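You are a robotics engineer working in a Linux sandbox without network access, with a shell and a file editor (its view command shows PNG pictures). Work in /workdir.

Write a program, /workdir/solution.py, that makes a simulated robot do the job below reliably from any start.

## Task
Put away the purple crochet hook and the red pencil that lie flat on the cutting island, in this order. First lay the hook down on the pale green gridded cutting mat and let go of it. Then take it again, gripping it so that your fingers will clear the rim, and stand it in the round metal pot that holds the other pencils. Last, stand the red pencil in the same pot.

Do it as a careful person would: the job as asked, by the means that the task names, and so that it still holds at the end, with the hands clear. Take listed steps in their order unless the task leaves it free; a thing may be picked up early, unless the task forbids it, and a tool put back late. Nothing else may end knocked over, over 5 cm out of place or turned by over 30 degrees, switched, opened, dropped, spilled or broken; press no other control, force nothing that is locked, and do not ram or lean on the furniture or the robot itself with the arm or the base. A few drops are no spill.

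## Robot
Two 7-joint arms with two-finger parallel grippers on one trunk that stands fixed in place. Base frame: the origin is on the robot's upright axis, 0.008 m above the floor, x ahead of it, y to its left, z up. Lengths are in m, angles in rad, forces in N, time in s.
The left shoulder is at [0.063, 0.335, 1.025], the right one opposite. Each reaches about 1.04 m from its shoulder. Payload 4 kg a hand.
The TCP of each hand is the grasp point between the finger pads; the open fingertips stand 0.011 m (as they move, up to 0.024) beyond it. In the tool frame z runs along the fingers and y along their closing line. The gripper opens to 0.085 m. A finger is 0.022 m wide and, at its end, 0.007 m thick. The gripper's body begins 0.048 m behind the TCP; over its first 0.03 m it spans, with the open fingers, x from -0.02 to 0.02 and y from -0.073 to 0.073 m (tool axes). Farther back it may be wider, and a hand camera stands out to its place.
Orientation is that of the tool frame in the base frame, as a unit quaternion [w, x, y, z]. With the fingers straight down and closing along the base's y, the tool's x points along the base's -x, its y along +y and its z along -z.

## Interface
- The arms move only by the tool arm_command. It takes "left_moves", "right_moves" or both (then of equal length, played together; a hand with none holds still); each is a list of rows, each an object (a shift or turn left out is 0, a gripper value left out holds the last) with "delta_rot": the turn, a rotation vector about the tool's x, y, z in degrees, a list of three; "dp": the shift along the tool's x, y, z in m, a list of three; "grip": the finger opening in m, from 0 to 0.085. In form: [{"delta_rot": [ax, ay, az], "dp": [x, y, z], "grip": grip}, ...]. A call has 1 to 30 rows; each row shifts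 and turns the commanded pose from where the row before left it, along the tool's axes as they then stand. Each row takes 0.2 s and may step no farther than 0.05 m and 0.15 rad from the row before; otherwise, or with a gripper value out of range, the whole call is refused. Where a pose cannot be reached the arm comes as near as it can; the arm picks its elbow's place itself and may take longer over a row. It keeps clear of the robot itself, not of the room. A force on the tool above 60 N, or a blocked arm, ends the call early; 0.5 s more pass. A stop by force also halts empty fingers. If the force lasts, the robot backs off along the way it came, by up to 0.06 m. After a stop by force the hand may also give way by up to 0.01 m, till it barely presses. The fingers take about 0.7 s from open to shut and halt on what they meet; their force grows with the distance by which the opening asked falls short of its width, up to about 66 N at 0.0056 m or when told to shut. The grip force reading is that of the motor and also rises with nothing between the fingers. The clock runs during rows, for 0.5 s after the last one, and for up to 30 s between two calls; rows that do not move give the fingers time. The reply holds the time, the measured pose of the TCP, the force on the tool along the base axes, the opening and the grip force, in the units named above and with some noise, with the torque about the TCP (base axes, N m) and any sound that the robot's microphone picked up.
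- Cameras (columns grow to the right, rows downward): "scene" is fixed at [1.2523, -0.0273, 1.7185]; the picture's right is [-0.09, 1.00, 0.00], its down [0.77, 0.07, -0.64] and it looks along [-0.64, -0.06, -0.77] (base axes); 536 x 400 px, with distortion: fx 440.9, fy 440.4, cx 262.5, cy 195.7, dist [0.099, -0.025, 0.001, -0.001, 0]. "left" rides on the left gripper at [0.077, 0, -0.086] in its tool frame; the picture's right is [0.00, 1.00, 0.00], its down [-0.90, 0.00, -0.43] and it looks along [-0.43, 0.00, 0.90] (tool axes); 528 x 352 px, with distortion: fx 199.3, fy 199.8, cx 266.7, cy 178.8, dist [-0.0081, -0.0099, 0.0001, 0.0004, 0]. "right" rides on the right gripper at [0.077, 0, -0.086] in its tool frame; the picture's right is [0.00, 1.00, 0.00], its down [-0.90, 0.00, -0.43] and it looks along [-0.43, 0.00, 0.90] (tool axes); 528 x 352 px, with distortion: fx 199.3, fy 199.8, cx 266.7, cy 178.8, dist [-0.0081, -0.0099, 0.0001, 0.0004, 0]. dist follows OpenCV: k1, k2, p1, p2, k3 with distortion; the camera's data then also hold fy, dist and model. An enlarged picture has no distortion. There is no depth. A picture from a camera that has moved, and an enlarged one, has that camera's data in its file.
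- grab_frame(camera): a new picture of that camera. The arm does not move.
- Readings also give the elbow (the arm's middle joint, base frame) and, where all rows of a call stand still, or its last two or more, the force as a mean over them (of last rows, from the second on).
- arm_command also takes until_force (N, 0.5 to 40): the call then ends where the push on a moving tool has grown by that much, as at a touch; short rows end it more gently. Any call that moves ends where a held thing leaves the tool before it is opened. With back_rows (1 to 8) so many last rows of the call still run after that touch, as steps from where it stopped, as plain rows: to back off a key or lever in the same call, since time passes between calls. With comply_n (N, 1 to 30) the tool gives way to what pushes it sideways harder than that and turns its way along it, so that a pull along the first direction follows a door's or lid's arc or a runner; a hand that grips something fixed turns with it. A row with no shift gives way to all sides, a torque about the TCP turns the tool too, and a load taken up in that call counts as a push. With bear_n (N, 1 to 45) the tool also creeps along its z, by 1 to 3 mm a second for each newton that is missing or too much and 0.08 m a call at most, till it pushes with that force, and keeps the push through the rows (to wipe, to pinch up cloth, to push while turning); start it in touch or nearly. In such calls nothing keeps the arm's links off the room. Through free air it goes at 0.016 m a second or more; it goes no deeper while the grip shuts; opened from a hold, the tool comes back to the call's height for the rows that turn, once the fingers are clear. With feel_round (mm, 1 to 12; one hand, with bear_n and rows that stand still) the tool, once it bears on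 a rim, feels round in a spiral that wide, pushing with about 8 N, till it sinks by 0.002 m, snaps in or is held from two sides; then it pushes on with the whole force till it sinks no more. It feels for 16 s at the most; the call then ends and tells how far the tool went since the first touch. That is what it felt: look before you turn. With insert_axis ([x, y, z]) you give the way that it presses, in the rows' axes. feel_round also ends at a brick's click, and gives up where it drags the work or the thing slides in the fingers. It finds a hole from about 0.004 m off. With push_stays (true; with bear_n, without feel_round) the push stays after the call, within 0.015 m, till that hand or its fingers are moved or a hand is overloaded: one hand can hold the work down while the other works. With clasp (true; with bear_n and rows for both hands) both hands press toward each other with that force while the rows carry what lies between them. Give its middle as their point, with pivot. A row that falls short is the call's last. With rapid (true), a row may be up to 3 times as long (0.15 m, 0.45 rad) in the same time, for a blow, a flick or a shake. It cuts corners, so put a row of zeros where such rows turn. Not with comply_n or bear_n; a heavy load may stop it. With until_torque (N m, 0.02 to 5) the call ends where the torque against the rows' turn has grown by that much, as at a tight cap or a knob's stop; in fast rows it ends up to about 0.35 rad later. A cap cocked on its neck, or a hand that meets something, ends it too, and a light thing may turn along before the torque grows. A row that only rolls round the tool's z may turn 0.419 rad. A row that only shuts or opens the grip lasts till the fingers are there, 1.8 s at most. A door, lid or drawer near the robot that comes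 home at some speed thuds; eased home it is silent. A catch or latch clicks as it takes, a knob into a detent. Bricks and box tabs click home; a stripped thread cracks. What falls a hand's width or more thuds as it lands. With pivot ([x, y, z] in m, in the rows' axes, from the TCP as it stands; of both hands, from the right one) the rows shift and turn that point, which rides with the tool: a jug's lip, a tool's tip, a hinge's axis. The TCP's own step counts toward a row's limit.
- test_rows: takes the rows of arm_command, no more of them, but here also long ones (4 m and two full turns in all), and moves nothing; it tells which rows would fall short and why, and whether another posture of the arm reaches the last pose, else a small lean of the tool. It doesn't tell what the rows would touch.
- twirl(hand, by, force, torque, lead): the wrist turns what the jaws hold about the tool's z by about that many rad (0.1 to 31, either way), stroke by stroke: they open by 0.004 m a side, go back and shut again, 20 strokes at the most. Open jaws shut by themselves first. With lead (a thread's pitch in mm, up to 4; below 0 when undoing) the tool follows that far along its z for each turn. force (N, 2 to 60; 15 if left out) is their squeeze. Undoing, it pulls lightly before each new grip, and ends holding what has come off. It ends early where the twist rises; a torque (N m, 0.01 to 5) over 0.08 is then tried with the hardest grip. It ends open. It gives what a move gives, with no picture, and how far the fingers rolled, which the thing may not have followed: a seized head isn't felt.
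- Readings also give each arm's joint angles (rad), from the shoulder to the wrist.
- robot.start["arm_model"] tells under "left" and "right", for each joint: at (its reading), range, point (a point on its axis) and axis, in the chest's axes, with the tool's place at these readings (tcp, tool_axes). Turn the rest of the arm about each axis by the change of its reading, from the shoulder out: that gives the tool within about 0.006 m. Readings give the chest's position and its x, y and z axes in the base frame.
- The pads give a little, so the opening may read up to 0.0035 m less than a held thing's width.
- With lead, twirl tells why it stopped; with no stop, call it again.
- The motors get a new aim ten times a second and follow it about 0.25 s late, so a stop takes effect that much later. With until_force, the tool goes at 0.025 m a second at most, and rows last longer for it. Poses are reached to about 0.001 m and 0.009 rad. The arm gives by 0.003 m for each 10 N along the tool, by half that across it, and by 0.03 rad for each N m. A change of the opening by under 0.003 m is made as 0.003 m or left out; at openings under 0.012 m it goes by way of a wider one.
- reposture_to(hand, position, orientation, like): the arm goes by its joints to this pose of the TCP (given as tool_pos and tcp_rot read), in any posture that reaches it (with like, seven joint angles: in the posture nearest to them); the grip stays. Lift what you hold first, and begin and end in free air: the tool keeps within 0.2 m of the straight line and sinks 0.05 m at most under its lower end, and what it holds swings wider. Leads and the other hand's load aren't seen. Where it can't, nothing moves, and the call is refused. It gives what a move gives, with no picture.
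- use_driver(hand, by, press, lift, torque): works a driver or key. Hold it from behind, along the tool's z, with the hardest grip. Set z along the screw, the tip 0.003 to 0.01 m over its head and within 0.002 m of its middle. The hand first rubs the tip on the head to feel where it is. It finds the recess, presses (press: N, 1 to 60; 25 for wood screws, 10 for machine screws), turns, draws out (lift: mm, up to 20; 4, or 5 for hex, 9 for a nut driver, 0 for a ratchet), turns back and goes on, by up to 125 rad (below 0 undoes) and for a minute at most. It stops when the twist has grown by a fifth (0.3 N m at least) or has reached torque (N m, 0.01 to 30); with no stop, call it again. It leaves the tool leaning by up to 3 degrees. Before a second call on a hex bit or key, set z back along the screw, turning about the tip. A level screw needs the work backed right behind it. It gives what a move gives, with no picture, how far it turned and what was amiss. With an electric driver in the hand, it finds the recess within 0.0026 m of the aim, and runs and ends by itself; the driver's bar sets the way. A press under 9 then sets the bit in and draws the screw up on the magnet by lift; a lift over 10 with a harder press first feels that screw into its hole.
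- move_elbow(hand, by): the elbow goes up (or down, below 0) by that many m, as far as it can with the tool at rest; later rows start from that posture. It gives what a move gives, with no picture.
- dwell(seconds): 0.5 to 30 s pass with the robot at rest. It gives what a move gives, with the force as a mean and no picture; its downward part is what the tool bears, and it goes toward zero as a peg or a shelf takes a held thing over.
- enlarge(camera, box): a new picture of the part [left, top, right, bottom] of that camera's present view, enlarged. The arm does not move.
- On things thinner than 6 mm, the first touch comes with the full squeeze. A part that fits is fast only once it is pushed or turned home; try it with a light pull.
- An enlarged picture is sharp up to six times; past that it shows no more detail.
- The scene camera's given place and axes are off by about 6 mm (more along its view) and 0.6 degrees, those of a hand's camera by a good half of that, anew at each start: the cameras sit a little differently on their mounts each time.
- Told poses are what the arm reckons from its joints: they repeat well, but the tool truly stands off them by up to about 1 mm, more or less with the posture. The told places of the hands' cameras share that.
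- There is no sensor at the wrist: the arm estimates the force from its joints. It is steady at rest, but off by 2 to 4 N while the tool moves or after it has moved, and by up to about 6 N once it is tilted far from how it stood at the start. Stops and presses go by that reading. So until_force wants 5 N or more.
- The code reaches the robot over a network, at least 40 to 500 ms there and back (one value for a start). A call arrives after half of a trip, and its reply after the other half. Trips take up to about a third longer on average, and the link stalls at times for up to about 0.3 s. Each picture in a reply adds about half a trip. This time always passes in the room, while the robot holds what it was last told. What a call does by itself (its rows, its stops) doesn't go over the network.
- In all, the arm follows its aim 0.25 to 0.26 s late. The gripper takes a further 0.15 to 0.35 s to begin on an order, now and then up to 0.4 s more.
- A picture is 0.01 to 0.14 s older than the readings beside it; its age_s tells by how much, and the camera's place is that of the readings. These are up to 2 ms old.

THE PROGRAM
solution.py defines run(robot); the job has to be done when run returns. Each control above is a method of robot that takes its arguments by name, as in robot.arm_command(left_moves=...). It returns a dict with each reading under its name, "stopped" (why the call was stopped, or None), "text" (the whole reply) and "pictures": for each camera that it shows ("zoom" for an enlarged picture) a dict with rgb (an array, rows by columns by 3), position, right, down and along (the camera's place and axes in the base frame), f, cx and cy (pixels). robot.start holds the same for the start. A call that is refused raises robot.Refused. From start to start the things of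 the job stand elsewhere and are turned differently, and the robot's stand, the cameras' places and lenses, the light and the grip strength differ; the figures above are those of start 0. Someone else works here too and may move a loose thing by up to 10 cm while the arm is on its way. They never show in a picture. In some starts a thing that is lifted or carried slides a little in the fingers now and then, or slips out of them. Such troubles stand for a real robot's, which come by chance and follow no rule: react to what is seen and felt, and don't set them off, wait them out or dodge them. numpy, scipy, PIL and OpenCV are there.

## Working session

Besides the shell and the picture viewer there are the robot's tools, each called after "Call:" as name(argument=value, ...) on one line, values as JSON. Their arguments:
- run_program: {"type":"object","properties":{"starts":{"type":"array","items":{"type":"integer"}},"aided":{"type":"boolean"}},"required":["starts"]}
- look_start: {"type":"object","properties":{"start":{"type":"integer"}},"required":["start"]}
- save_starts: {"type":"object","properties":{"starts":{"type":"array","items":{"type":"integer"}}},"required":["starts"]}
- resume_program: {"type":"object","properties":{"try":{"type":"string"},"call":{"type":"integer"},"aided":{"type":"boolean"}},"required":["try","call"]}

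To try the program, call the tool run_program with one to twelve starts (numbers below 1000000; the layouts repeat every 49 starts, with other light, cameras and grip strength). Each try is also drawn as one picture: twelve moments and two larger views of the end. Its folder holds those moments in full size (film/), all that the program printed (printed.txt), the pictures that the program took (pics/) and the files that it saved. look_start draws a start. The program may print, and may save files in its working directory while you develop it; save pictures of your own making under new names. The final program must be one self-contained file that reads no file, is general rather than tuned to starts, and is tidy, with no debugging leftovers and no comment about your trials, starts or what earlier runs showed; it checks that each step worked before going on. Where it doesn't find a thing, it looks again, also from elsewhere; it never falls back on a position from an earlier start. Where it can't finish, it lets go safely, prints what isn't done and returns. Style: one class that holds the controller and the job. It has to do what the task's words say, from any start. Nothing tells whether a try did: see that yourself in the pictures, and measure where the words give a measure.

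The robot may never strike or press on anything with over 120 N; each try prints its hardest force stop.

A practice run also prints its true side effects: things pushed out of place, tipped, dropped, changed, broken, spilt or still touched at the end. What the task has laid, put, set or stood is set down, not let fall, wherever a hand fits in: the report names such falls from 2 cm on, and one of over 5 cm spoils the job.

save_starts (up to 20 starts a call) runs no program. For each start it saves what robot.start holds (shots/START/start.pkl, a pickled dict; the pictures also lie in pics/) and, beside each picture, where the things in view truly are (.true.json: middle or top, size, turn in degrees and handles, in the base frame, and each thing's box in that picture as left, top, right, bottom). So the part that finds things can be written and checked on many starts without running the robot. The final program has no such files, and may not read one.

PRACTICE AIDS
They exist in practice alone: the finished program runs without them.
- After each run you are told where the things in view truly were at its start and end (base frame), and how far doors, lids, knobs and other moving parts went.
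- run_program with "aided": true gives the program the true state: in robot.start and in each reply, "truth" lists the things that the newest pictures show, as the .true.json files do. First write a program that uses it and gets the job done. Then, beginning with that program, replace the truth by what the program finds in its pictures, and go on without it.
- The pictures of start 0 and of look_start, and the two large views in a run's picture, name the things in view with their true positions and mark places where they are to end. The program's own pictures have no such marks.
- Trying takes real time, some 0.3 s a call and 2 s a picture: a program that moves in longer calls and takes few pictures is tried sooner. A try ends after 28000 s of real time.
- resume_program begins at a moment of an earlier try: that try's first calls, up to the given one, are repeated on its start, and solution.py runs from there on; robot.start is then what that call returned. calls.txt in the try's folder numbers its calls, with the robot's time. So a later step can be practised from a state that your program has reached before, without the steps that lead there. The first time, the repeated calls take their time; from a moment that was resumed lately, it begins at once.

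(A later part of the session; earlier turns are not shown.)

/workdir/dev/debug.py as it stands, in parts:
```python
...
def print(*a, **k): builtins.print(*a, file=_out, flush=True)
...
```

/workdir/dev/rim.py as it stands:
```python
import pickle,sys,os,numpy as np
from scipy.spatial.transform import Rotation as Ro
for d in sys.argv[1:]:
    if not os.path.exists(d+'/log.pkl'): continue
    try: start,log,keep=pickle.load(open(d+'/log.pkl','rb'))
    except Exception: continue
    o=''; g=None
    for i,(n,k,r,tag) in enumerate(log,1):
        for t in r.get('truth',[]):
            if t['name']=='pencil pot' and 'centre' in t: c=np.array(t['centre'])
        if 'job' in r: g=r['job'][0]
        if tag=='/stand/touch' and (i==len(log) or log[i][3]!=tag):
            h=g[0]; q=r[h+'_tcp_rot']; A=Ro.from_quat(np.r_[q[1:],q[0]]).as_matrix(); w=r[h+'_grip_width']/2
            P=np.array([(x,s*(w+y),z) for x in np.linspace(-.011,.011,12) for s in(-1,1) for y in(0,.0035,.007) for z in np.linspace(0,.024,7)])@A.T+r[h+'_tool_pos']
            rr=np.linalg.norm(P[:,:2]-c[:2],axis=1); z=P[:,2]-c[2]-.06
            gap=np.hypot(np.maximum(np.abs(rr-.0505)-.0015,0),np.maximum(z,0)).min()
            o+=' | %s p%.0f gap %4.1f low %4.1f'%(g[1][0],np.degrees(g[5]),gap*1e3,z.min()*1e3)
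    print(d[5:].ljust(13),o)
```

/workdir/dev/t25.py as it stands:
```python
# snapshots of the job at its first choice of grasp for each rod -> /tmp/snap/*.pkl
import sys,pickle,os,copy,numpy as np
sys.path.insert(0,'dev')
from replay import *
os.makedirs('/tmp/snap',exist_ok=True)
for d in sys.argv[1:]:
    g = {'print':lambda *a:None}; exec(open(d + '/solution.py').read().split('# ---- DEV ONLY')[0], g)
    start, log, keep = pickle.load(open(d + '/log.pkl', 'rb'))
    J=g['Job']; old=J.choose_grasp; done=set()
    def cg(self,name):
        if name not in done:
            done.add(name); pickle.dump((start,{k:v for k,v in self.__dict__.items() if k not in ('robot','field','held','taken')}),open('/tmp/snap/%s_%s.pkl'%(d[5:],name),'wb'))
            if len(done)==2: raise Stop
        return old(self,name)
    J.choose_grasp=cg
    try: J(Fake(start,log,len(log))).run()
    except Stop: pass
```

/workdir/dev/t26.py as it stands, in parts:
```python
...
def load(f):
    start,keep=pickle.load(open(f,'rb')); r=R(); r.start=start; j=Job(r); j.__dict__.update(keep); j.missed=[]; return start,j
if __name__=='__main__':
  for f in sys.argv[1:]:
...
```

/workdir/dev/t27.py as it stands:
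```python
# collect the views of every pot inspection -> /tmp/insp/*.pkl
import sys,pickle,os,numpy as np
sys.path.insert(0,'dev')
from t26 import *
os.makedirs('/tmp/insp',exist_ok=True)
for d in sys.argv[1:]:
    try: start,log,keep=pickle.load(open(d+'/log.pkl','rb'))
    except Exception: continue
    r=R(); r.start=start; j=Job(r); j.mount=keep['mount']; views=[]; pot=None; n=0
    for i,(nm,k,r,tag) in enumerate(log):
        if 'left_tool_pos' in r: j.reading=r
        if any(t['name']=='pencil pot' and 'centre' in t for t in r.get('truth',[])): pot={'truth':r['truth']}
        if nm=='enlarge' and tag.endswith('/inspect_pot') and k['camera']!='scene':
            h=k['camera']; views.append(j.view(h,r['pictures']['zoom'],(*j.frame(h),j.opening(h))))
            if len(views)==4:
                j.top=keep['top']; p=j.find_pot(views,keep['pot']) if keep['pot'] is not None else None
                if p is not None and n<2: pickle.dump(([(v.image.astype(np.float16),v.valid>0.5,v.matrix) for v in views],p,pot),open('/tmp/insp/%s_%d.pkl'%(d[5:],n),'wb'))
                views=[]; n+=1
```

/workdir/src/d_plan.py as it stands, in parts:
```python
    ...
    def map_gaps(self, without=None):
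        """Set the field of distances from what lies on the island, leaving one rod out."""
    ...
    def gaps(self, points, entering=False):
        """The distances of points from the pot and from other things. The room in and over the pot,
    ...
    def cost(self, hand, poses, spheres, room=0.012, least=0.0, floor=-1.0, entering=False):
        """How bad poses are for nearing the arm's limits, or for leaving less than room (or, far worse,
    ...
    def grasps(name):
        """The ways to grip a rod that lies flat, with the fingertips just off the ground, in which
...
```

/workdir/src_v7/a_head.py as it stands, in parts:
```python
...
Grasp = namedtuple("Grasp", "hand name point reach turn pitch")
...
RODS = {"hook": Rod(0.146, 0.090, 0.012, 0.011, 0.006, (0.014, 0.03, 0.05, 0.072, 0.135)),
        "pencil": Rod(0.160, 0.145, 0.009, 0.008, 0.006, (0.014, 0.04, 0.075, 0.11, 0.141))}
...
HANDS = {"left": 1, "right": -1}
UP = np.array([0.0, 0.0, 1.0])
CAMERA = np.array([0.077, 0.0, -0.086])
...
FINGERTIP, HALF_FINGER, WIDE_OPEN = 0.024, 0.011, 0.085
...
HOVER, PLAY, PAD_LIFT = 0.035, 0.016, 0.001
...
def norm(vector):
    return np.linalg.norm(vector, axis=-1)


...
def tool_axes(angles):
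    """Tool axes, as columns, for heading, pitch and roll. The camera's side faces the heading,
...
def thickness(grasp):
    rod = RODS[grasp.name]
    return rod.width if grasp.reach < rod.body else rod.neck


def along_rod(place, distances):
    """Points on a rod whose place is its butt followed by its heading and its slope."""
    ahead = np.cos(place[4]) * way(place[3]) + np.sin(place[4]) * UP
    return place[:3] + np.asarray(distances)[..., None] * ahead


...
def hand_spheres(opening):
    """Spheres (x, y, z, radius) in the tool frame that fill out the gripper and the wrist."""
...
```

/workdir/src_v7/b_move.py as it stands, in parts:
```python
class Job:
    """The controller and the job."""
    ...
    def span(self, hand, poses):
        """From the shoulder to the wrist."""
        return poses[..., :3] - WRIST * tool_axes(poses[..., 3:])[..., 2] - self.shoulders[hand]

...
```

```bash
cd /workdir; export OMP_NUM_THREADS=1; grep -H "choose_grasp pencil" runs/02[1-6]_start71/dbg.txt runs/02[1-6]_start120/dbg.txt runs/021_start22/dbg.txt| cut -c1-140; python3 dev/skid.py runs/033_* | cut -c1-150; python3 dev/rim.py runs/033_*; (python3 dev/t25.py runs/033_start169 runs/033_start122 & python3 dev/t25.py runs/033_start158 runs/033_start125 runs/032_start109; wait); python3 dev/t27.py runs/033_*
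```

```text
runs/021_start71/dbg.txt:[137 242] choose_grasp pencil right reach 0.014 turn 180 pitch 30 roll -8 [114.1  33.7]
runs/021_start71/dbg.txt:[158 273] choose_grasp pencil right reach 0.014 turn 180 pitch 30 roll -8 [64.7 31.5]
runs/021_start71/dbg.txt:[180 308] choose_grasp pencil right reach 0.014 turn 180 pitch 30 roll -8 [78.1 36.9]
runs/021_start71/dbg.txt:[203 342] choose_grasp pencil right reach 0.014 turn 180 pitch 30 roll -8 [66.3 30.1]
runs/021_start71/dbg.txt:[225 373] choose_grasp pencil right reach 0.014 turn 180 pitch 30 roll -8 [73.2 32.9]
runs/021_start71/dbg.txt:[243 404] choose_grasp pencil left reach 0.040 turn 180 pitch 50 roll 0 [ 0.  19.1]
runs/021_start71/dbg.txt:[266 447] choose_grasp pencil right reach 0.141 turn 180 pitch 40 roll 0 [ 0.3 10.4]
runs/022_start71/dbg.txt:[177 316] choose_grasp pencil right reach 0.014 turn 180 pitch 30 roll -8 [124.4  33.5]
runs/022_start71/dbg.txt:[195 346] choose_grasp pencil left reach 0.040 turn 180 pitch 50 roll 0 [ 0.  18.9]
runs/022_start71/dbg.txt:[215 386] choose_grasp pencil right reach 0.141 turn 180 pitch 50 roll 0 [0.3 9.6]
runs/022_start71/dbg.txt:[361 593] choose_grasp pencil right reach 0.014 turn 0 pitch 40 roll 0 [89.  32.3]
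runs/022_start71/dbg.txt:[382 618] choose_grasp pencil left reach 0.014 turn 0 pitch 40 roll 0 [89.5 32.2]
runs/022_start71/dbg.txt:[409 661] choose_grasp pencil left reach 0.014 turn 0 pitch 50 roll 0 [114.4  33.2]
runs/022_start71/dbg.txt:[437 704] choose_grasp pencil right reach 0.014 turn 0 pitch 50 roll 0 [114.4  36.7]
runs/022_start71/dbg.txt:[457 738] choose_grasp pencil left reach 0.014 turn 0 pitch 50 roll 0 [130.2  35.2]
runs/022_start71/dbg.txt:[484 780] choose_grasp pencil right reach 0.014 turn 0 pitch 50 roll 0 [135.3  34. ]
runs/022_start71/dbg.txt:[503 805] choose_grasp pencil left reach 0.014 turn 0 pitch 50 roll 0 [146.8  31.6]
runs/022_start71/dbg.txt:[525 837] choose_grasp pencil right reach 0.014 turn 0 pitch 50 roll 0 [150.6  33.5]
runs/022_start71/dbg.txt:[544 864] choose_grasp pencil left reach 0.014 turn 0 pitch 40 roll 4 [160.2  33.3]
runs/022_start71/dbg.txt:[566 901] choose_grasp pencil left reach 0.110 turn 0 pitch 10 roll 0 [ 1.2 19.6]
runs/022_start71/dbg.txt:[582 926] choose_grasp pencil right reach 0.141 turn 180 pitch 40 roll 0 [0.5 7. ]
runs/026_start71/dbg.txt:[146 262] choose_grasp pencil right reach 0.014 turn 180 pitch 30 roll -8 [127.6  37.5]
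runs/026_start71/dbg.txt:[166 293] choose_grasp pencil left reach 0.040 turn 180 pitch 50 roll 4 [ 3.1 23.1]
runs/026_start71/dbg.txt:[187 335] choose_grasp pencil right reach 0.141 turn 180 pitch 60 roll 0 [ 1.2 11.8]
runs/022_start120/dbg.txt:[190 369] choose_grasp pencil right reach 0.014 turn 180 pitch 30 roll -8 [140.2  31.3]
runs/022_start120/dbg.txt:[210 406] choose_grasp pencil left reach 0.040 turn 180 pitch 50 roll 4 [ 3.1 17.3]
runs/022_start120/dbg.txt:[230 448] choose_grasp pencil right reach 0.141 turn 180 pitch 50 roll 0 [0.2 8.9]
runs/026_start120/dbg.txt:[133 258] choose_grasp pencil right reach 0.014 turn 180 pitch 30 roll -8 [140.2  34.2]
runs/026_start120/dbg.txt:[153 294] choose_grasp pencil left reach 0.040 turn 180 pitch 50 roll 0 [ 0.  18.8]
runs/026_start120/dbg.txt:[174 340] choose_grasp pencil right reach 0.141 turn 180 pitch 60 roll 0 [0.5 9.4]
runs/026_start120/dbg.txt:[202 391] choose_grasp pencil right reach 0.141 turn 180 pitch 40 roll 0 [ 0.6 16.8]
runs/021_start22/dbg.txt:[177 292] choose_grasp pencil right reach 0.014 turn 180 pitch 30 roll -8 [275.3  32.3]
runs/021_start22/dbg.txt:[192 314] choose_grasp pencil right reach 0.014 turn 180 pitch 30 roll -8 [119.6  31.1]
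runs/021_start22/dbg.txt:[210 344] choose_grasp pencil left reach 0.040 turn 180 pitch 50 roll 0 [ 0.  17.5]
runs/021_start22/dbg.txt:[233 386] choose_grasp pencil left reach 0.141 turn 180 pitch 40 roll 0 [0.1 9. ]
033_start109 c H(-16,-13)r21 f1 t101 s146 > (-24,-16)r29 f0 t107 s143
033_start109 p H(31,-10)r33 f2 t16 s157 > (33,-11)r35 f0 t15 s157 > (30,-15)r34 f0 t14 s158
033_start115 c H(-19,-11)r22 f0 t101 s146 > (-25,-17)r30 f0 t107 s142
033_start115 p H(16,13)r21 f0 t8 s159 > (23,23)r33 f0 t16 s156
033_start119 c H(-18,-14)r23 f0 t91 s146 > (-21,-21)r30 f0 t90 s143 > (-22,-20)r30 f0 t90 s144
033_start119 p H(28,-6)r29 f-1 t16 s157 > (31,-6)r32 f-1 t18 s156 > (28,-11)r30 f-1 t17 s157
033_start121 c H(-14,16)r21 f2 t101 s146 > (-17,25)r30 f-0 t106 s143
033_start121 p H(-10,-28)r30 f1 t16 s157 > (-10,-31)r33 f-1 t16 s157 > (-13,-29)r32 f-1 t16 s157
033_start122 c H(-10,-27)r29 f2 t100 s145 > (-11,-29)r31 f0 t101 s144 > (0,-8)r8 f0 t127 s123
033_start122 p H(-13,28)r31 f1 t15 s157 > (-12,31)r33 f0 t15 s157 > (-14,30)r33 f0 t15 s157
033_start123 c H(-18,-13)r22 f1 t101 s145 > (-25,-19)r31 f0 t106 s143
033_start123 p H(28,-11)r30 f0 t16 s157 > H(28,-11)r30 f2 t16 s157 > (31,-11)r33 f0 t16 s157 > (28,-16)r32 f0 t15 s157
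033_start124 c H(-9,17)r19 f2 t80 s146 > (-19,24)r31 f0 t73 s143
033_start125 c H(23,-7)r24 f4 t106 s143 > (24,-12)r27 f0 t111 s141 > (2,-1)r2 f0 t127 s123
033_start125 p H(-20,-26)r33 f1 t13 s158 > (-21,-27)r34 f0 t15 s157 > (-20,-28)r34 f0 t16 s157
033_start126 c H(-15,19)r24 f0 t101 s145 > (-19,25)r31 f0 t106 s143
033_start126 p H(-11,-27)r29 f-1 t15 s158 > (-11,-30)r32 f-1 t17 s157 > (-15,-28)r32 f-1 t17 s157
033_start127 c H(-13,-19)r23 f1 t101 s146 > (-18,-24)r30 f0 t107 s143
033_start127 p H(-13,28)r31 f0 t14 s158 > (-12,32)r34 f0 t16 s157 > (-15,29)r33 f0 t15 s158
033_start158 c H(-15,-15)r21 f0 t82 s146 > H(-16,-15)r22 f1 t82 s146 > (2,-7)r7 f0 t53 s123
033_start169 c H(-5,-19)r20 f1 t103 s145 > (-9,-26)r28 f0 t109 s142
033_start109   | h p60 gap  4.2 low  3.1 | p p50 gap  3.8 low  0.5
033_start115   | h p60 gap  4.1 low  3.5 | p p60 gap 24.4 low 11.6
033_start119   | h p60 gap  2.0 low  2.0 | p p60 gap  3.5 low  0.3
033_start121   | h p60 gap  4.0 low  3.8 | p p50 gap  2.3 low -0.5
033_start122   | h p60 gap  4.3 low  2.0 | p p60 gap  5.7 low  1.9
033_start123   | h p60 gap  3.7 low  3.1 | p p60 gap  4.9 low  1.5
033_start124   | h p60 gap  5.1 low  5.0
033_start125   | h p60 gap  3.6 low  1.4 | p p50 gap  5.0 low  2.1
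033_start126   | h p60 gap  3.3 low  3.3 | p p60 gap  4.7 low  2.3
033_start127   | h p60 gap  3.7 low  3.7 | p p50 gap  3.4 low  0.8
033_start158   | h p60 gap 21.5 low  8.7
033_start169   | h p60 gap  4.9 low  4.6
```

```bash
cd /workdir; ls runs/033_start169/film; python3 -c "
import cv2,glob,numpy as np
f=sorted(glob.glob('runs/033_start169/film/*.png'))
print(cv2.imread(f[0]).shape)
cv2.imwrite('view/a.png',np.hstack([cv2.imread(f[i]) for i in (10,11)]))"
```

```text
00_0s.png
01_20s.png
02_56s.png
03_79s.png
04_101s.png
05_120s.png
06_157s.png
07_185s.png
08_218s.png
09_261s.png
10_306s.png
11_370s.png
(400, 640, 3)
```

View /workdir/view/a.png

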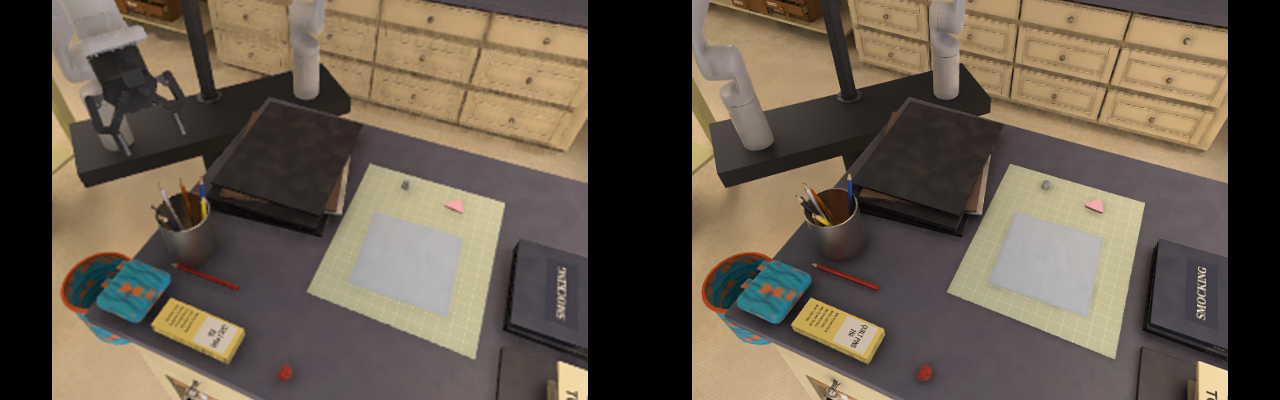

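```bash
cd /workdir; export OMP_NUM_THREADS=1; cat > dev/t33.py <<'EOF'
import sys; sys.path.insert(0,'dev')
from t26 import *
def mk(hand,name,reach,turn,pitch):
    rod=RODS[name]
    ahead, up = np.array([np.cos(pitch), 0, np.sin(pitch)]), np.array([np.sin(pitch), 0, -np.cos(pitch)])
    corner = np.array([-HALF_FINGER * np.clip(pitch / 0.3, -1, 1), 0, FINGERTIP])
    low = HALF_FINGER * abs(np.sin(pitch)) + FINGERTIP * np.cos(pitch) + PAD_LIFT
    return Grasp(hand,name,(corner @ ahead) * ahead + (rod.height / 2 - low) * up,reach,turn,pitch)
if __name__=='__main__':
  for f in sys.argv[1:]:
    start,j=load(f); name=f[:-4].split('_')[-1]; j.map_gaps(name); pl=j.lying[name]; print(f,pl,j.pot)
    res=[]
    rolls,yaws=(a.ravel() for a in np.meshgrid(np.radians(np.arange(-24,25,4)),np.radians([0,-10,10,-20,20])))
    for hand,reach,turn,pitch in product(HANDS,(0.007,0.014,0.027,.04,.06,.075,.09,.11,.125,.141),(0,np.pi),np.radians(np.arange(-25,66,5))):
        g=mk(hand,name,reach,turn,pitch); sp=hand_spheres(thickness(g)+PLAY)
        ang=np.c_[pl[3]+turn+yaws,0*yaws+pitch,rolls]; ax=tool_axes(ang); P=np.c_[along_rod(pl,reach)-ax@g.point,ang]
        c=j.cost(hand,P,sp); C=P[:,None,:3]+sp[:,:3]@ax.transpose(0,2,1); G=j.gaps(C)-sp[:,3]; L=norm(j.span(hand,P))
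        res+=[(c[i],hand,reach,np.degrees(turn),np.degrees(pitch),np.degrees(rolls[i]),np.degrees(yaws[i]),L[i],G[i].min()*1e3,sp[G[i].argmin()]) for i in range(len(c))]
    res.sort(key=lambda r:r[0])
    for mr,my in ((8,0),(12,0),(16,0),(24,0),(8,10),(8,20)):
        print('roll<=',mr,'yaw<=',my)
        for r in [r for r in res if abs(r[5])<=mr+.1 and abs(r[6])<=my+.1][:4]: print('   %.0f %s reach %.3f turn %.0f pitch %.0f roll %.0f yaw %.0f span %.3f gap %.0f'%r[:9],r[9])
    for r in [r for r in res if r[1]=='right' and r[3]==180 and r[6]==0 and round(r[5])==-8 and (r[2],round(r[4])) in((.014,30),(.141,60))]: print('   %.0f %s reach %.3f turn %.0f pitch %.0f roll %.0f yaw %.0f span %.3f gap %.0f'%r[:9],r[9])
EOF
python3 dev/t33.py /tmp/snap/033_start169_pencil.pkl
```

```text
/tmp/snap/033_start169_pencil.pkl [ 0.85 -0.16  0.93 -2.38  0.  ] [ 0.7  -0.21  0.92]
roll<= 8 yaw<= 0
   279 right reach 0.007 turn 180 pitch 30 roll -8 yaw 0 span 0.726 gap -15 [ 0.    0.   -0.2   0.05]
   294 right reach 0.141 turn 180 pitch 65 roll -8 yaw 0 span 0.512 gap -16 [-0.01 -0.02  0.01  0.01]
   296 right reach 0.141 turn 180 pitch 60 roll -8 yaw 0 span 0.525 gap -16 [-0.01 -0.02  0.01  0.01]
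   320 right reach 0.141 turn 180 pitch 65 roll -4 yaw 0 span 0.503 gap -16 [-0.01 -0.02  0.01  0.01]
roll<= 12 yaw<= 0
   67 right reach 0.027 turn 180 pitch 30 roll -12 yaw 0 span 0.724 gap -7 [ 0.    0.   -0.2   0.05]
   68 right reach 0.007 turn 180 pitch 35 roll -12 yaw 0 span 0.714 gap -7 [ 0.    0.   -0.2   0.05]
   83 right reach 0.014 turn 180 pitch 35 roll -12 yaw 0 span 0.709 gap -8 [ 0.    0.   -0.2   0.05]
   84 right reach 0.040 turn 180 pitch 30 roll -12 yaw 0 span 0.715 gap -8 [ 0.    0.   -0.17  0.05]
roll<= 16 yaw<= 0
   5 right reach 0.014 turn 180 pitch 35 roll -16 yaw 0 span 0.721 gap 5 [ 0.    0.   -0.17  0.05]
   6 right reach 0.007 turn 180 pitch 35 roll -16 yaw 0 span 0.726 gap 6 [-0.01  0.04 -0.03  0.01]
   6 right reach 0.007 turn 180 pitch 40 roll -16 yaw 0 span 0.703 gap 3 [ 0.    0.   -0.17  0.05]
   7 right reach 0.027 turn 180 pitch 35 roll -16 yaw 0 span 0.712 gap 3 [ 0.    0.   -0.17  0.05]
roll<= 24 yaw<= 0
   5 right reach 0.014 turn 180 pitch 35 roll -16 yaw 0 span 0.721 gap 5 [ 0.    0.   -0.17  0.05]
   6 right reach 0.007 turn 180 pitch 35 roll -16 yaw 0 span 0.726 gap 6 [-0.01  0.04 -0.03  0.01]
   6 right reach 0.007 turn 180 pitch 40 roll -16 yaw 0 span 0.703 gap 3 [ 0.    0.   -0.17  0.05]
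   6 right reach 0.014 turn 180 pitch 40 roll -20 yaw 0 span 0.709 gap 3 [ 0.    0.05 -0.05  0.01]
roll<= 8 yaw<= 10
   6 right reach 0.007 turn 180 pitch 45 roll -8 yaw 10 span 0.693 gap 2 [ 0.    0.   -0.17  0.05]
   7 right reach 0.007 turn 180 pitch 40 roll -8 yaw 10 span 0.711 gap 2 [ 0.    0.   -0.2   0.05]
   7 right reach 0.014 turn 180 pitch 45 roll -8 yaw 10 span 0.688 gap 1 [ 0.    0.   -0.17  0.05]
   9 right reach 0.014 turn 180 pitch 40 roll -8 yaw 10 span 0.706 gap 1 [ 0.    0.   -0.17  0.05]
roll<= 8 yaw<= 20
   2 right reach 0.007 turn 180 pitch 45 roll -4 yaw 20 span 0.715 gap 9 [ 0.   -0.06 -0.06  0.01]
   5 right reach 0.014 turn 180 pitch 40 roll -4 yaw 20 span 0.724 gap 7 [ 0.   -0.06 -0.06  0.01]
   6 right reach 0.007 turn 180 pitch 45 roll -8 yaw 10 span 0.693 gap 2 [ 0.    0.   -0.17  0.05]
   7 right reach 0.007 turn 180 pitch 40 roll -4 yaw 20 span 0.729 gap 11 [-0.01  0.04 -0.03  0.01]
   296 right reach 0.141 turn 180 pitch 60 roll -8 yaw 0 span 0.525 gap -16 [-0.01 -0.02  0.01  0.01]
   359 right reach 0.014 turn 180 pitch 30 roll -8 yaw 0 span 0.721 gap -17 [ 0.    0.   -0.2   0.05]
```

```bash
cd /workdir; export OMP_NUM_THREADS=1; cat > dev/t34.py <<'EOF'
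import sys; sys.path.insert(0,'dev')
from t33 import *
def share(g,skew,roll,hover=HOVER,play=PLAY):
    rod=RODS[g.name]; ax=tool_axes(np.array([g.turn+skew,g.pitch,roll]))
    pts=(np.linspace(0,rod.body,30)[:,None]-g.reach)*[1,0,0]-hover*UP
    pts=pts@ax+g.point-CAMERA; d=norm(pts); rays=pts/d[:,None]
    sp=hand_spheres(thickness(g)+play); sp=sp[sp[:,2]>-0.09]; c=sp[:,:3]-CAMERA
    apart=norm(np.cross(rays[:,None],c))-sp[:,3]-0.0025-0.33*rod.width*norm(c)/d[:,None]
    return np.mean((apart.min(1)>0)&(np.abs(np.arctan2(-rays[:,0],rays[:,2])-0.445)<0.71))
for name in RODS:
  ok={(g.reach,g.turn,round(np.degrees(g.pitch))) for g in Job.grasps(name)}
  for turn in (0,np.pi):
    for reach in RODS[name].reaches:
        print(name[0],'%.3f %3d'%(reach,np.degrees(turn)),' '.join('%3d%s'%(p,'*' if (reach,turn,p) in ok else ':')+'/'.join('%2d'%min(99,100*share(mk('right',name,reach,turn,np.radians(p)),np.radians(s),0)) for s in (0,10,20)) for p in (-25,-12,0,10,20,30,40,50,60)))
g=mk('right','pencil',0.014,np.pi,np.radians(40))
for s,r in ((0,-8),(10,-8),(10,-4),(20,-4),(20,0)): print(s,r,[round(share(g,np.radians(s),np.radians(r),h,p),2) for h in (0.035,0.07) for p in (0.016,0.035,0.06)])
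EOF
python3 dev/t34.py
```

```text
h 0.014   0 -25*99/99/99 -12*99/99/99   0*99/99/99  10*99/99/99  20*99/99/99  30*99/99/99  40*99/99/99  50*99/99/99  60*99/99/90
h 0.030   0 -25*99/99/99 -12*99/99/99   0*99/99/99  10*99/99/99  20*99/99/99  30*99/99/99  40*99/99/99  50*99/99/99  60*99/99/93
h 0.050   0 -25*99/99/93 -12*99/99/80   0*99/99/76  10*99/99/90  20*99/99/99  30*99/99/96  40*99/99/93  50*99/99/96  60*99/99/83
h 0.072   0 -25*99/99/70 -12*99/99/56   0*99/99/53  10*99/99/66  20*99/99/80  30*99/99/73  40*99/99/70  50*99/93/73  60*93/86/70
h 0.135   0 -25*99/ 6/ 0 -12*99/ 6/ 0   0*99/20/ 0  10*99/46/ 0  20:90/40/ 0  30:63/30/ 0  40:46/20/ 0  50:36/13/ 0  60:26/ 6/ 0
h 0.014 180 -25*99/99/63 -12*99/99/50   0*99/99/50  10*99/99/60  20*99/99/76  30*99/99/70  40*99/96/66  50*99/90/70  60*90/83/63
h 0.030 180 -25*99/99/83 -12*99/99/70   0*99/99/66  10*99/99/76  20*99/99/93  30*99/99/86  40*99/99/83  50*99/99/86  60*99/99/83
h 0.050 180 -25*99/99/99 -12*99/99/90   0*99/99/90  10*99/99/99  20*99/99/99  30*99/99/99  40*99/99/99  50*99/99/99  60*99/99/93
h 0.072 180 -25*99/99/99 -12*99/99/99   0*99/99/99  10*99/99/99  20*99/99/99  30*99/99/99  40*99/99/99  50*99/99/99  60*99/99/93
h 0.135 180 -25*50/50/53 -12*56/60/63   0*76/80/83  10*99/99/99  20*99/99/99  30*99/99/99  40*99/99/99  50*99/99/99  60*99/99/96
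p 0.014   0 -25*70/70/73 -12*76/76/80   0*86/90/93  10*99/99/99  20*99/99/99  30*99/99/99  40*99/99/99  50*99/99/99  60*99/99/90
p 0.040   0 -25*86/86/90 -12*93/93/90   0*99/99/93  10*99/99/93  20*99/99/93  30*99/99/99  40*99/99/99  50*99/99/99  60*99/99/90
p 0.075   0 -25*99/90/80 -12*99/86/70   0*99/99/70  10*99/99/70  20*99/99/73  30*99/99/80  40*99/96/76  50*99/93/76  60*93/86/66
p 0.110   0 -25*99/70/56 -12*99/63/46   0*99/99/46  10*99/99/46  20*99/86/50  30*93/76/56  40*83/73/53  50*76/70/53  60:70/63/46
p 0.141   0 -25*99/50/33 -12*99/53/26   0*99/99/23  10*99/80/26  20*90/63/30  30:73/56/36  40:63/50/33  50:56/46/30  60:50/43/33
p 0.014 180 -25*99/56/40 -12*99/53/33   0*99/99/30  10*99/86/33  20*96/70/36  30*80/63/43  40:70/56/40  50:63/53/36  60:56/50/40
p 0.040 180 -25*99/73/60 -12*99/66/50   0*99/99/50  10*99/99/50  20*99/90/53  30*96/80/60  40*86/76/56  50*80/73/56  60*73/66/46
p 0.075 180 -25*99/93/83 -12*99/90/73   0*99/99/73  10*99/99/73  20*99/99/76  30*99/99/83  40*99/99/80  50*99/96/80  60*96/90/70
p 0.110 180 -25*83/83/86 -12*90/90/90   0*99/99/96  10*99/99/96  20*99/99/96  30*99/99/99  40*99/99/99  50*99/99/99  60*99/99/90
p 0.141 180 -25*63/63/66 -12*70/70/73   0*80/83/86  10*96/96/99  20*99/99/99  30*99/99/99  40*99/99/99  50*99/99/99  60*99/99/90
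0 -8 [np.float64(0.7), np.float64(0.7), np.float64(0.7), np.float64(0.8), np.float64(0.8), np.float64(0.8)]
10 -8 [np.float64(0.7), np.float64(0.7), np.float64(0.7), np.float64(0.83), np.float64(0.83), np.float64(0.83)]
10 -4 [np.float64(0.7), np.float64(0.7), np.float64(0.7), np.float64(0.83), np.float64(0.83), np.float64(0.83)]
20 -4 [np.float64(0.47), np.float64(0.63), np.float64(0.73), np.float64(0.6), np.float64(0.77), np.float64(0.87)]
20 0 [np.float64(0.4), np.float64(0.6), np.float64(0.73), np.float64(0.47), np.float64(0.7), np.float64(0.87)]
```

```bash
cd /workdir; python3 - <<'EOF'
import pickle,numpy as np
for s in (125,122):
  start,log,keep=pickle.load(open('runs/033_start%d/log.pkl'%s,'rb'))
  i0=[i for i,l in enumerate(log) if l[3]=='/stand/touch'][0]
  for i in range(i0,i0+5):
    n,k,r,tag=log[i]
    if 'clock' not in r: continue
    h=min(('left','right'),key=lambda h:log[i0][2][h+'_tool_pos'][2])
    print(s,i+1,n,k,tag,h,r.get('clock'),r.get(h+'_tool_pos'),r.get(h+'_contact_force'),r.get(h+'_grip_width'),r.get('stopped'),[(t['centre'],t['tilt'],t['yaw']) for t in r.get('truth',[]) if 'centre' in t and (t['name'] in('pencil pot','crochet hook'))])
  print([t for t in start['truth'] if t['name']=='crochet hook'])
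EOF
grep "touch.*dz" runs/033_start12[25]/dbg.txt
```

```text
125 73 arm_command {'until_force': 6} /stand/touch right 139.7 [0.4853, 0.0231, 1.0719] [0.5, -0.8, 1.3] 0.006 None [([0.455, 0.048, 1.004], 106, 31.0), ([0.432, 0.055, 0.984], 0, -86.0)]
125 74 arm_command {} /stand right 140.7 [0.4853, 0.0232, 1.072] [0.5, -0.9, 1.5] 0.014 None [([0.456, 0.043, 0.998], 111, 65.0), ([0.432, 0.054, 0.984], 0, -86.0)]
125 75 arm_command {} /stand right 147.1 [0.4212, 0.0179, 1.2891] [0.0, -0.7, 0.3] 0.014 None [([0.434, 0.054, 0.99], 127, 58.0), ([0.432, 0.055, 0.984], 0, -86.0)]
[{'name': 'crochet hook', 'centre': [0.542, -0.029, 0.93], 'size': [0.012, 0.146, 0.011], 'yaw': 84.0, 'tilt': 0, 'foot_top_z': [0.924, 0.935]}]
122 88 arm_command {'until_force': 6} /stand/touch left 183.5 [0.6803, 0.1058, 1.0759] [-0.8, 1.2, 0.6] 0.0059 None [([0.703, 0.131, 1.005], 100, -69.0), ([0.713, 0.158, 0.987], 0, 178.0)]
122 89 arm_command {} /stand left 184.9 [0.6803, 0.1058, 1.076] [-0.8, 1.0, 0.9] 0.0141 None [([0.702, 0.129, 1.003], 101, -68.0), ([0.713, 0.158, 0.987], 0, 178.0)]
122 90 arm_command {} /stand left 191.4 [0.6658, 0.1593, 1.2899] [-0.6, 0.7, -0.4] 0.0141 None [([0.713, 0.15, 0.992], 127, -75.0), ([0.713, 0.158, 0.987], 0, 178.0)]
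[{'name': 'crochet hook', 'centre': [0.701, -0.095, 0.932], 'size': [0.012, 0.146, 0.011], 'yaw': 79.0, 'tilt': 0, 'foot_top_z': [0.927, 0.938]}]
runs/033_start122/dbg.txt:[88 184] touch False [ 0.68   0.106  1.076 -2.773 -0.701  0.209] F[-0.8, 1.2, 0.6] dz 2.7
runs/033_start122/dbg.txt:[177 363] touch False [ 0.682  0.218  1.075  2.259 -0.783 -0.089] F[-0.5, 0.2, 1.3] dz -2.4
runs/033_start125/dbg.txt:[73 140] touch False [ 0.485  0.023  1.072 -1.028 -0.731  0.17 ] F[0.5, -0.8, 1.3] dz 2.4
runs/033_start125/dbg.txt:[132 243] touch False [ 0.382  0.012  1.072  3.337 -0.776  0.175] F[-0.7, 0.9, 0.3] dz -1.3
```

```bash
cd /workdir; cat > solution.py <<'EOF'
import numpy as np
def run(robot):
    r=robot.start; h=min(('left','right'),key=lambda h:r[h+'_tool_pos'][2])
    def show(tag,r): print(tag,r['clock'],r[h+'_tool_pos'],[(t['centre'],t['tilt'],t['yaw'],t['foot_top_z'][0]) for t in r.get('truth',[]) if t['name']=='crochet hook'])
    for _ in range(4): show('still',robot.arm_command(**{h+'_moves':[{}]*5}))
    p=np.radians(60)
    for _ in range(6): show('back',robot.arm_command(**{h+'_moves':[{'dp':[-0.005*np.cos(p),0,-0.005*np.sin(p)]}]}))
    for _ in range(2): show('still',robot.arm_command(**{h+'_moves':[{}]*20}))
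EOF
```

```text
(no output)
```

Call:
resume_program(try="033_start125", call=74, aided=true)

```text
start 125: the program ran to its end; ended at 161 s after 12 calls; force stops 0; side effects: none; picture: runs/034_start125/film.png
truly, at the start (base frame, m): crochet hook middle [0.542, -0.029, 0.93], turned 84.0 degrees; cutting mat top [0.866, 0.154, 0.927], turned -86.0 degrees; pencil middle [0.495, 0.003, 0.928], turned -85.0 degrees; pencil middle [0.424, 0.018, 1.014], turned -86.0 degrees; pencil middle [0.446, 0.021, 1.011], turned -87.0 degrees; pencil middle [0.469, 0.066, 1.016], turned -86.0 degrees; pencil middle [0.393, 0.061, 1.012], turned -86.0 degrees; pin box middle [0.562, -0.097, 0.937], turned 94.0 degrees; pencil pot middle [0.432, 0.055, 0.984], turned -86.0 degrees; pencil middle [0.448, 0.09, 1.02], turned -86.0 degrees; pencil middle [0.412, 0.086, 1.008], turned -86.0 degrees; thread catcher middle [0.32, -0.075, 0.795], turned -86.0 degrees; pattern portfolio middle [0.497, 0.37, 0.968], turned -84.0 degrees; pattern portfolio middle [0.497, 0.361, 0.96], turned -72.0 degrees; thread tangle middle [0.742, -0.09, 0.932], turned -24.0 degrees; pattern portfolio middle [0.495, 0.362, 0.949], turned -82.0 degrees
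truly, at the end (base frame, m): crochet hook middle [0.456, 0.043, 0.998], turned 65.0 degrees; cutting mat top [0.866, 0.154, 0.927], turned -86.0 degrees; pencil middle [0.495, 0.003, 0.928], turned -85.0 degrees; pencil middle [0.469, 0.066, 1.016], turned -86.0 degrees; pencil middle [0.446, 0.021, 1.011], turned -87.0 degrees; pencil middle [0.424, 0.018, 1.014], turned -86.0 degrees; pencil middle [0.448, 0.09, 1.02], turned -86.0 degrees; pencil middle [0.393, 0.061, 1.012], turned -86.0 degrees; pencil middle [0.412, 0.086, 1.008], turned -86.0 degrees; pencil pot middle [0.432, 0.054, 0.984], turned -86.0 degrees; pin box middle [0.562, -0.097, 0.937], turned 94.0 degrees; thread catcher middle [0.32, -0.075, 0.795], turned -86.0 degrees; thread tangle middle [0.742, -0.09, 0.932], turned -24.0 degrees; pattern portfolio middle [0.497, 0.37, 0.968], turned -84.0 degrees; pattern portfolio middle [0.497, 0.361, 0.96], turned -72.0 degrees; pattern portfolio middle [0.495, 0.362, 0.949], turned -82.0 degrees
truly, parts that move: near island drawer slides from 0 (shut) to 312 (open) mm: 0 at the start, 0 to 0 on the way, 0 at the end
still 142.3 [0.4857, 0.0232, 1.0721] [([0.456, 0.043, 0.998], 111, 65.0, 0.928)]
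still 143.9 [0.4857, 0.0232, 1.0721] [([0.456, 0.043, 0.998], 111, 65.0, 0.928)]
still 145.5 [0.4857, 0.0232, 1.0721] [([0.456, 0.043, 0.998], 111, 65.0, 0.928)]
still 147.1 [0.4857, 0.0232, 1.0721] [([0.456, 0.043, 0.998], 111, 65.0, 0.928)]
back 147.9 [0.4869, 0.0227, 1.0765] [([0.456, 0.043, 0.998], 111, 65.0, 0.928)]
back 148.7 [0.4883, 0.0218, 1.0821] [([0.456, 0.043, 0.998], 111, 65.0, 0.928)]
back 149.5 [0.4891, 0.0216, 1.0858] [([0.456, 0.043, 0.998], 111, 65.0, 0.928)]
back 150.3 [0.4905, 0.0208, 1.0912] [([0.456, 0.043, 0.998], 111, 65.0, 0.928)]
back 151.1 [0.4919, 0.0206, 1.0962] [([0.456, 0.043, 0.998], 111, 65.0, 0.928)]
back 151.9 [0.4931, 0.0197, 1.1007] [([0.456, 0.043, 0.998], 111, 65.0, 0.928)]
still 156.5 [0.4933, 0.0198, 1.1005] [([0.456, 0.043, 0.998], 111, 65.0, 0.928)]
still 161.1 [0.4933, 0.0198, 1.1005] [([0.456, 0.043, 0.998], 111, 65.0, 0.928)]
```

Call:
resume_program(try="033_start122", call=89, aided=true)

```text
start 122: the program ran to its end; ended at 208 s after 12 calls; force stops 0; side effects: none; picture: runs/035_start122/film.png
truly, at the start (base frame, m): crochet hook middle [0.701, -0.095, 0.932], turned 79.0 degrees; cutting mat top [0.768, -0.285, 0.93], turned 178.0 degrees; pencil pot top [0.713, 0.158, 0.931], turned 178.0 degrees; pencil middle [0.655, 0.099, 0.931], turned 179.0 degrees; pin box middle [0.549, 0.043, 0.939], turned 178.0 degrees; pencil middle [0.678, 0.169, 1.017], turned 178.0 degrees; pencil middle [0.678, 0.147, 1.014], turned 177.0 degrees; thread tangle middle [0.538, -0.137, 0.934], turned -120.0 degrees; thread catcher middle [0.596, 0.281, 0.798], turned 178.0 degrees; pencil middle [0.72, 0.119, 1.019], turned 178.0 degrees; pencil middle [0.723, 0.195, 1.015], turned 178.0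 degrees; pencil pot middle [0.713, 0.158, 0.987], turned 178.0 degrees; thread tangle middle [0.534, -0.397, 0.934], turned -118.0 degrees; marking chalk middle [0.631, -0.222, 0.934], turned -162.0 degrees; thimble middle [0.611, -0.339, 0.941], turned 178.0 degrees; pencil middle [0.747, 0.138, 1.022], turned 178.0 degrees
truly, at the end (base frame, m): crochet hook middle [0.702, 0.129, 1.003], turned -69.0 degrees; cutting mat top [0.768, -0.285, 0.93], turned 178.0 degrees; pencil middle [0.655, 0.099, 0.931], turned 179.0 degrees; pencil middle [0.72, 0.119, 1.019], turned 178.0 degrees; pencil middle [0.678, 0.147, 1.014], turned 177.0 degrees; pencil middle [0.678, 0.169, 1.017], turned 178.0 degrees; pencil middle [0.747, 0.138, 1.022], turned 178.0 degrees; pencil middle [0.747, 0.174, 1.011], turned 178.0 degrees; pencil middle [0.723, 0.195, 1.015], turned 178.0 degrees; pencil pot middle [0.713, 0.158, 0.987], turned 178.0 degrees; pin box middle [0.549, 0.043, 0.939], turned 178.0 degrees; thread catcher middle [0.596, 0.281, 0.798], turned 178.0 degrees; thread tangle middle [0.538, -0.137, 0.934], turned -120.0 degrees; marking chalk middle [0.631, -0.222, 0.934], turned -162.0 degrees; pattern portfolio middle [1.012, 0.061, 0.963], turned -167.0 degrees; pattern portfolio middle [1.002, 0.059, 0.933], turned -175.0 degrees
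truly, parts that move: near island drawer slides from 0 (shut) to 312 (open) mm: 0 at the start, 0 to 0 on the way, 0 at the end
still 186.8 [0.6803, 0.106, 1.076] [([0.702, 0.129, 1.003], 101, -68.0, 0.931)]
still 188.6 [0.6802, 0.106, 1.076] [([0.702, 0.129, 1.003], 101, -68.0, 0.931)]
still 190.5 [0.6802, 0.106, 1.076] [([0.702, 0.129, 1.003], 101, -68.0, 0.931)]
still 192.3 [0.6802, 0.106, 1.076] [([0.702, 0.129, 1.003], 101, -68.0, 0.931)]
back 193.4 [0.6788, 0.1046, 1.0804] [([0.702, 0.129, 1.003], 101, -69.0, 0.931)]
back 194.4 [0.6791, 0.1037, 1.0855] [([0.702, 0.129, 1.003], 101, -69.0, 0.931)]
back 195.5 [0.6784, 0.1021, 1.0906] [([0.702, 0.129, 1.003], 101, -69.0, 0.931)]
back 196.5 [0.6785, 0.1014, 1.0947] [([0.702, 0.129, 1.003], 101, -69.0, 0.931)]
back 197.6 [0.6772, 0.1003, 1.0997] [([0.702, 0.129, 1.003], 101, -69.0, 0.931)]
back 198.6 [0.6777, 0.0985, 1.104] [([0.702, 0.129, 1.003], 101, -69.0, 0.931)]
still 203.5 [0.6777, 0.0987, 1.1038] [([0.702, 0.129, 1.003], 101, -69.0, 0.931)]
still 208.3 [0.6777, 0.0987, 1.1038] [([0.702, 0.129, 1.003], 101, -69.0, 0.931)]
```

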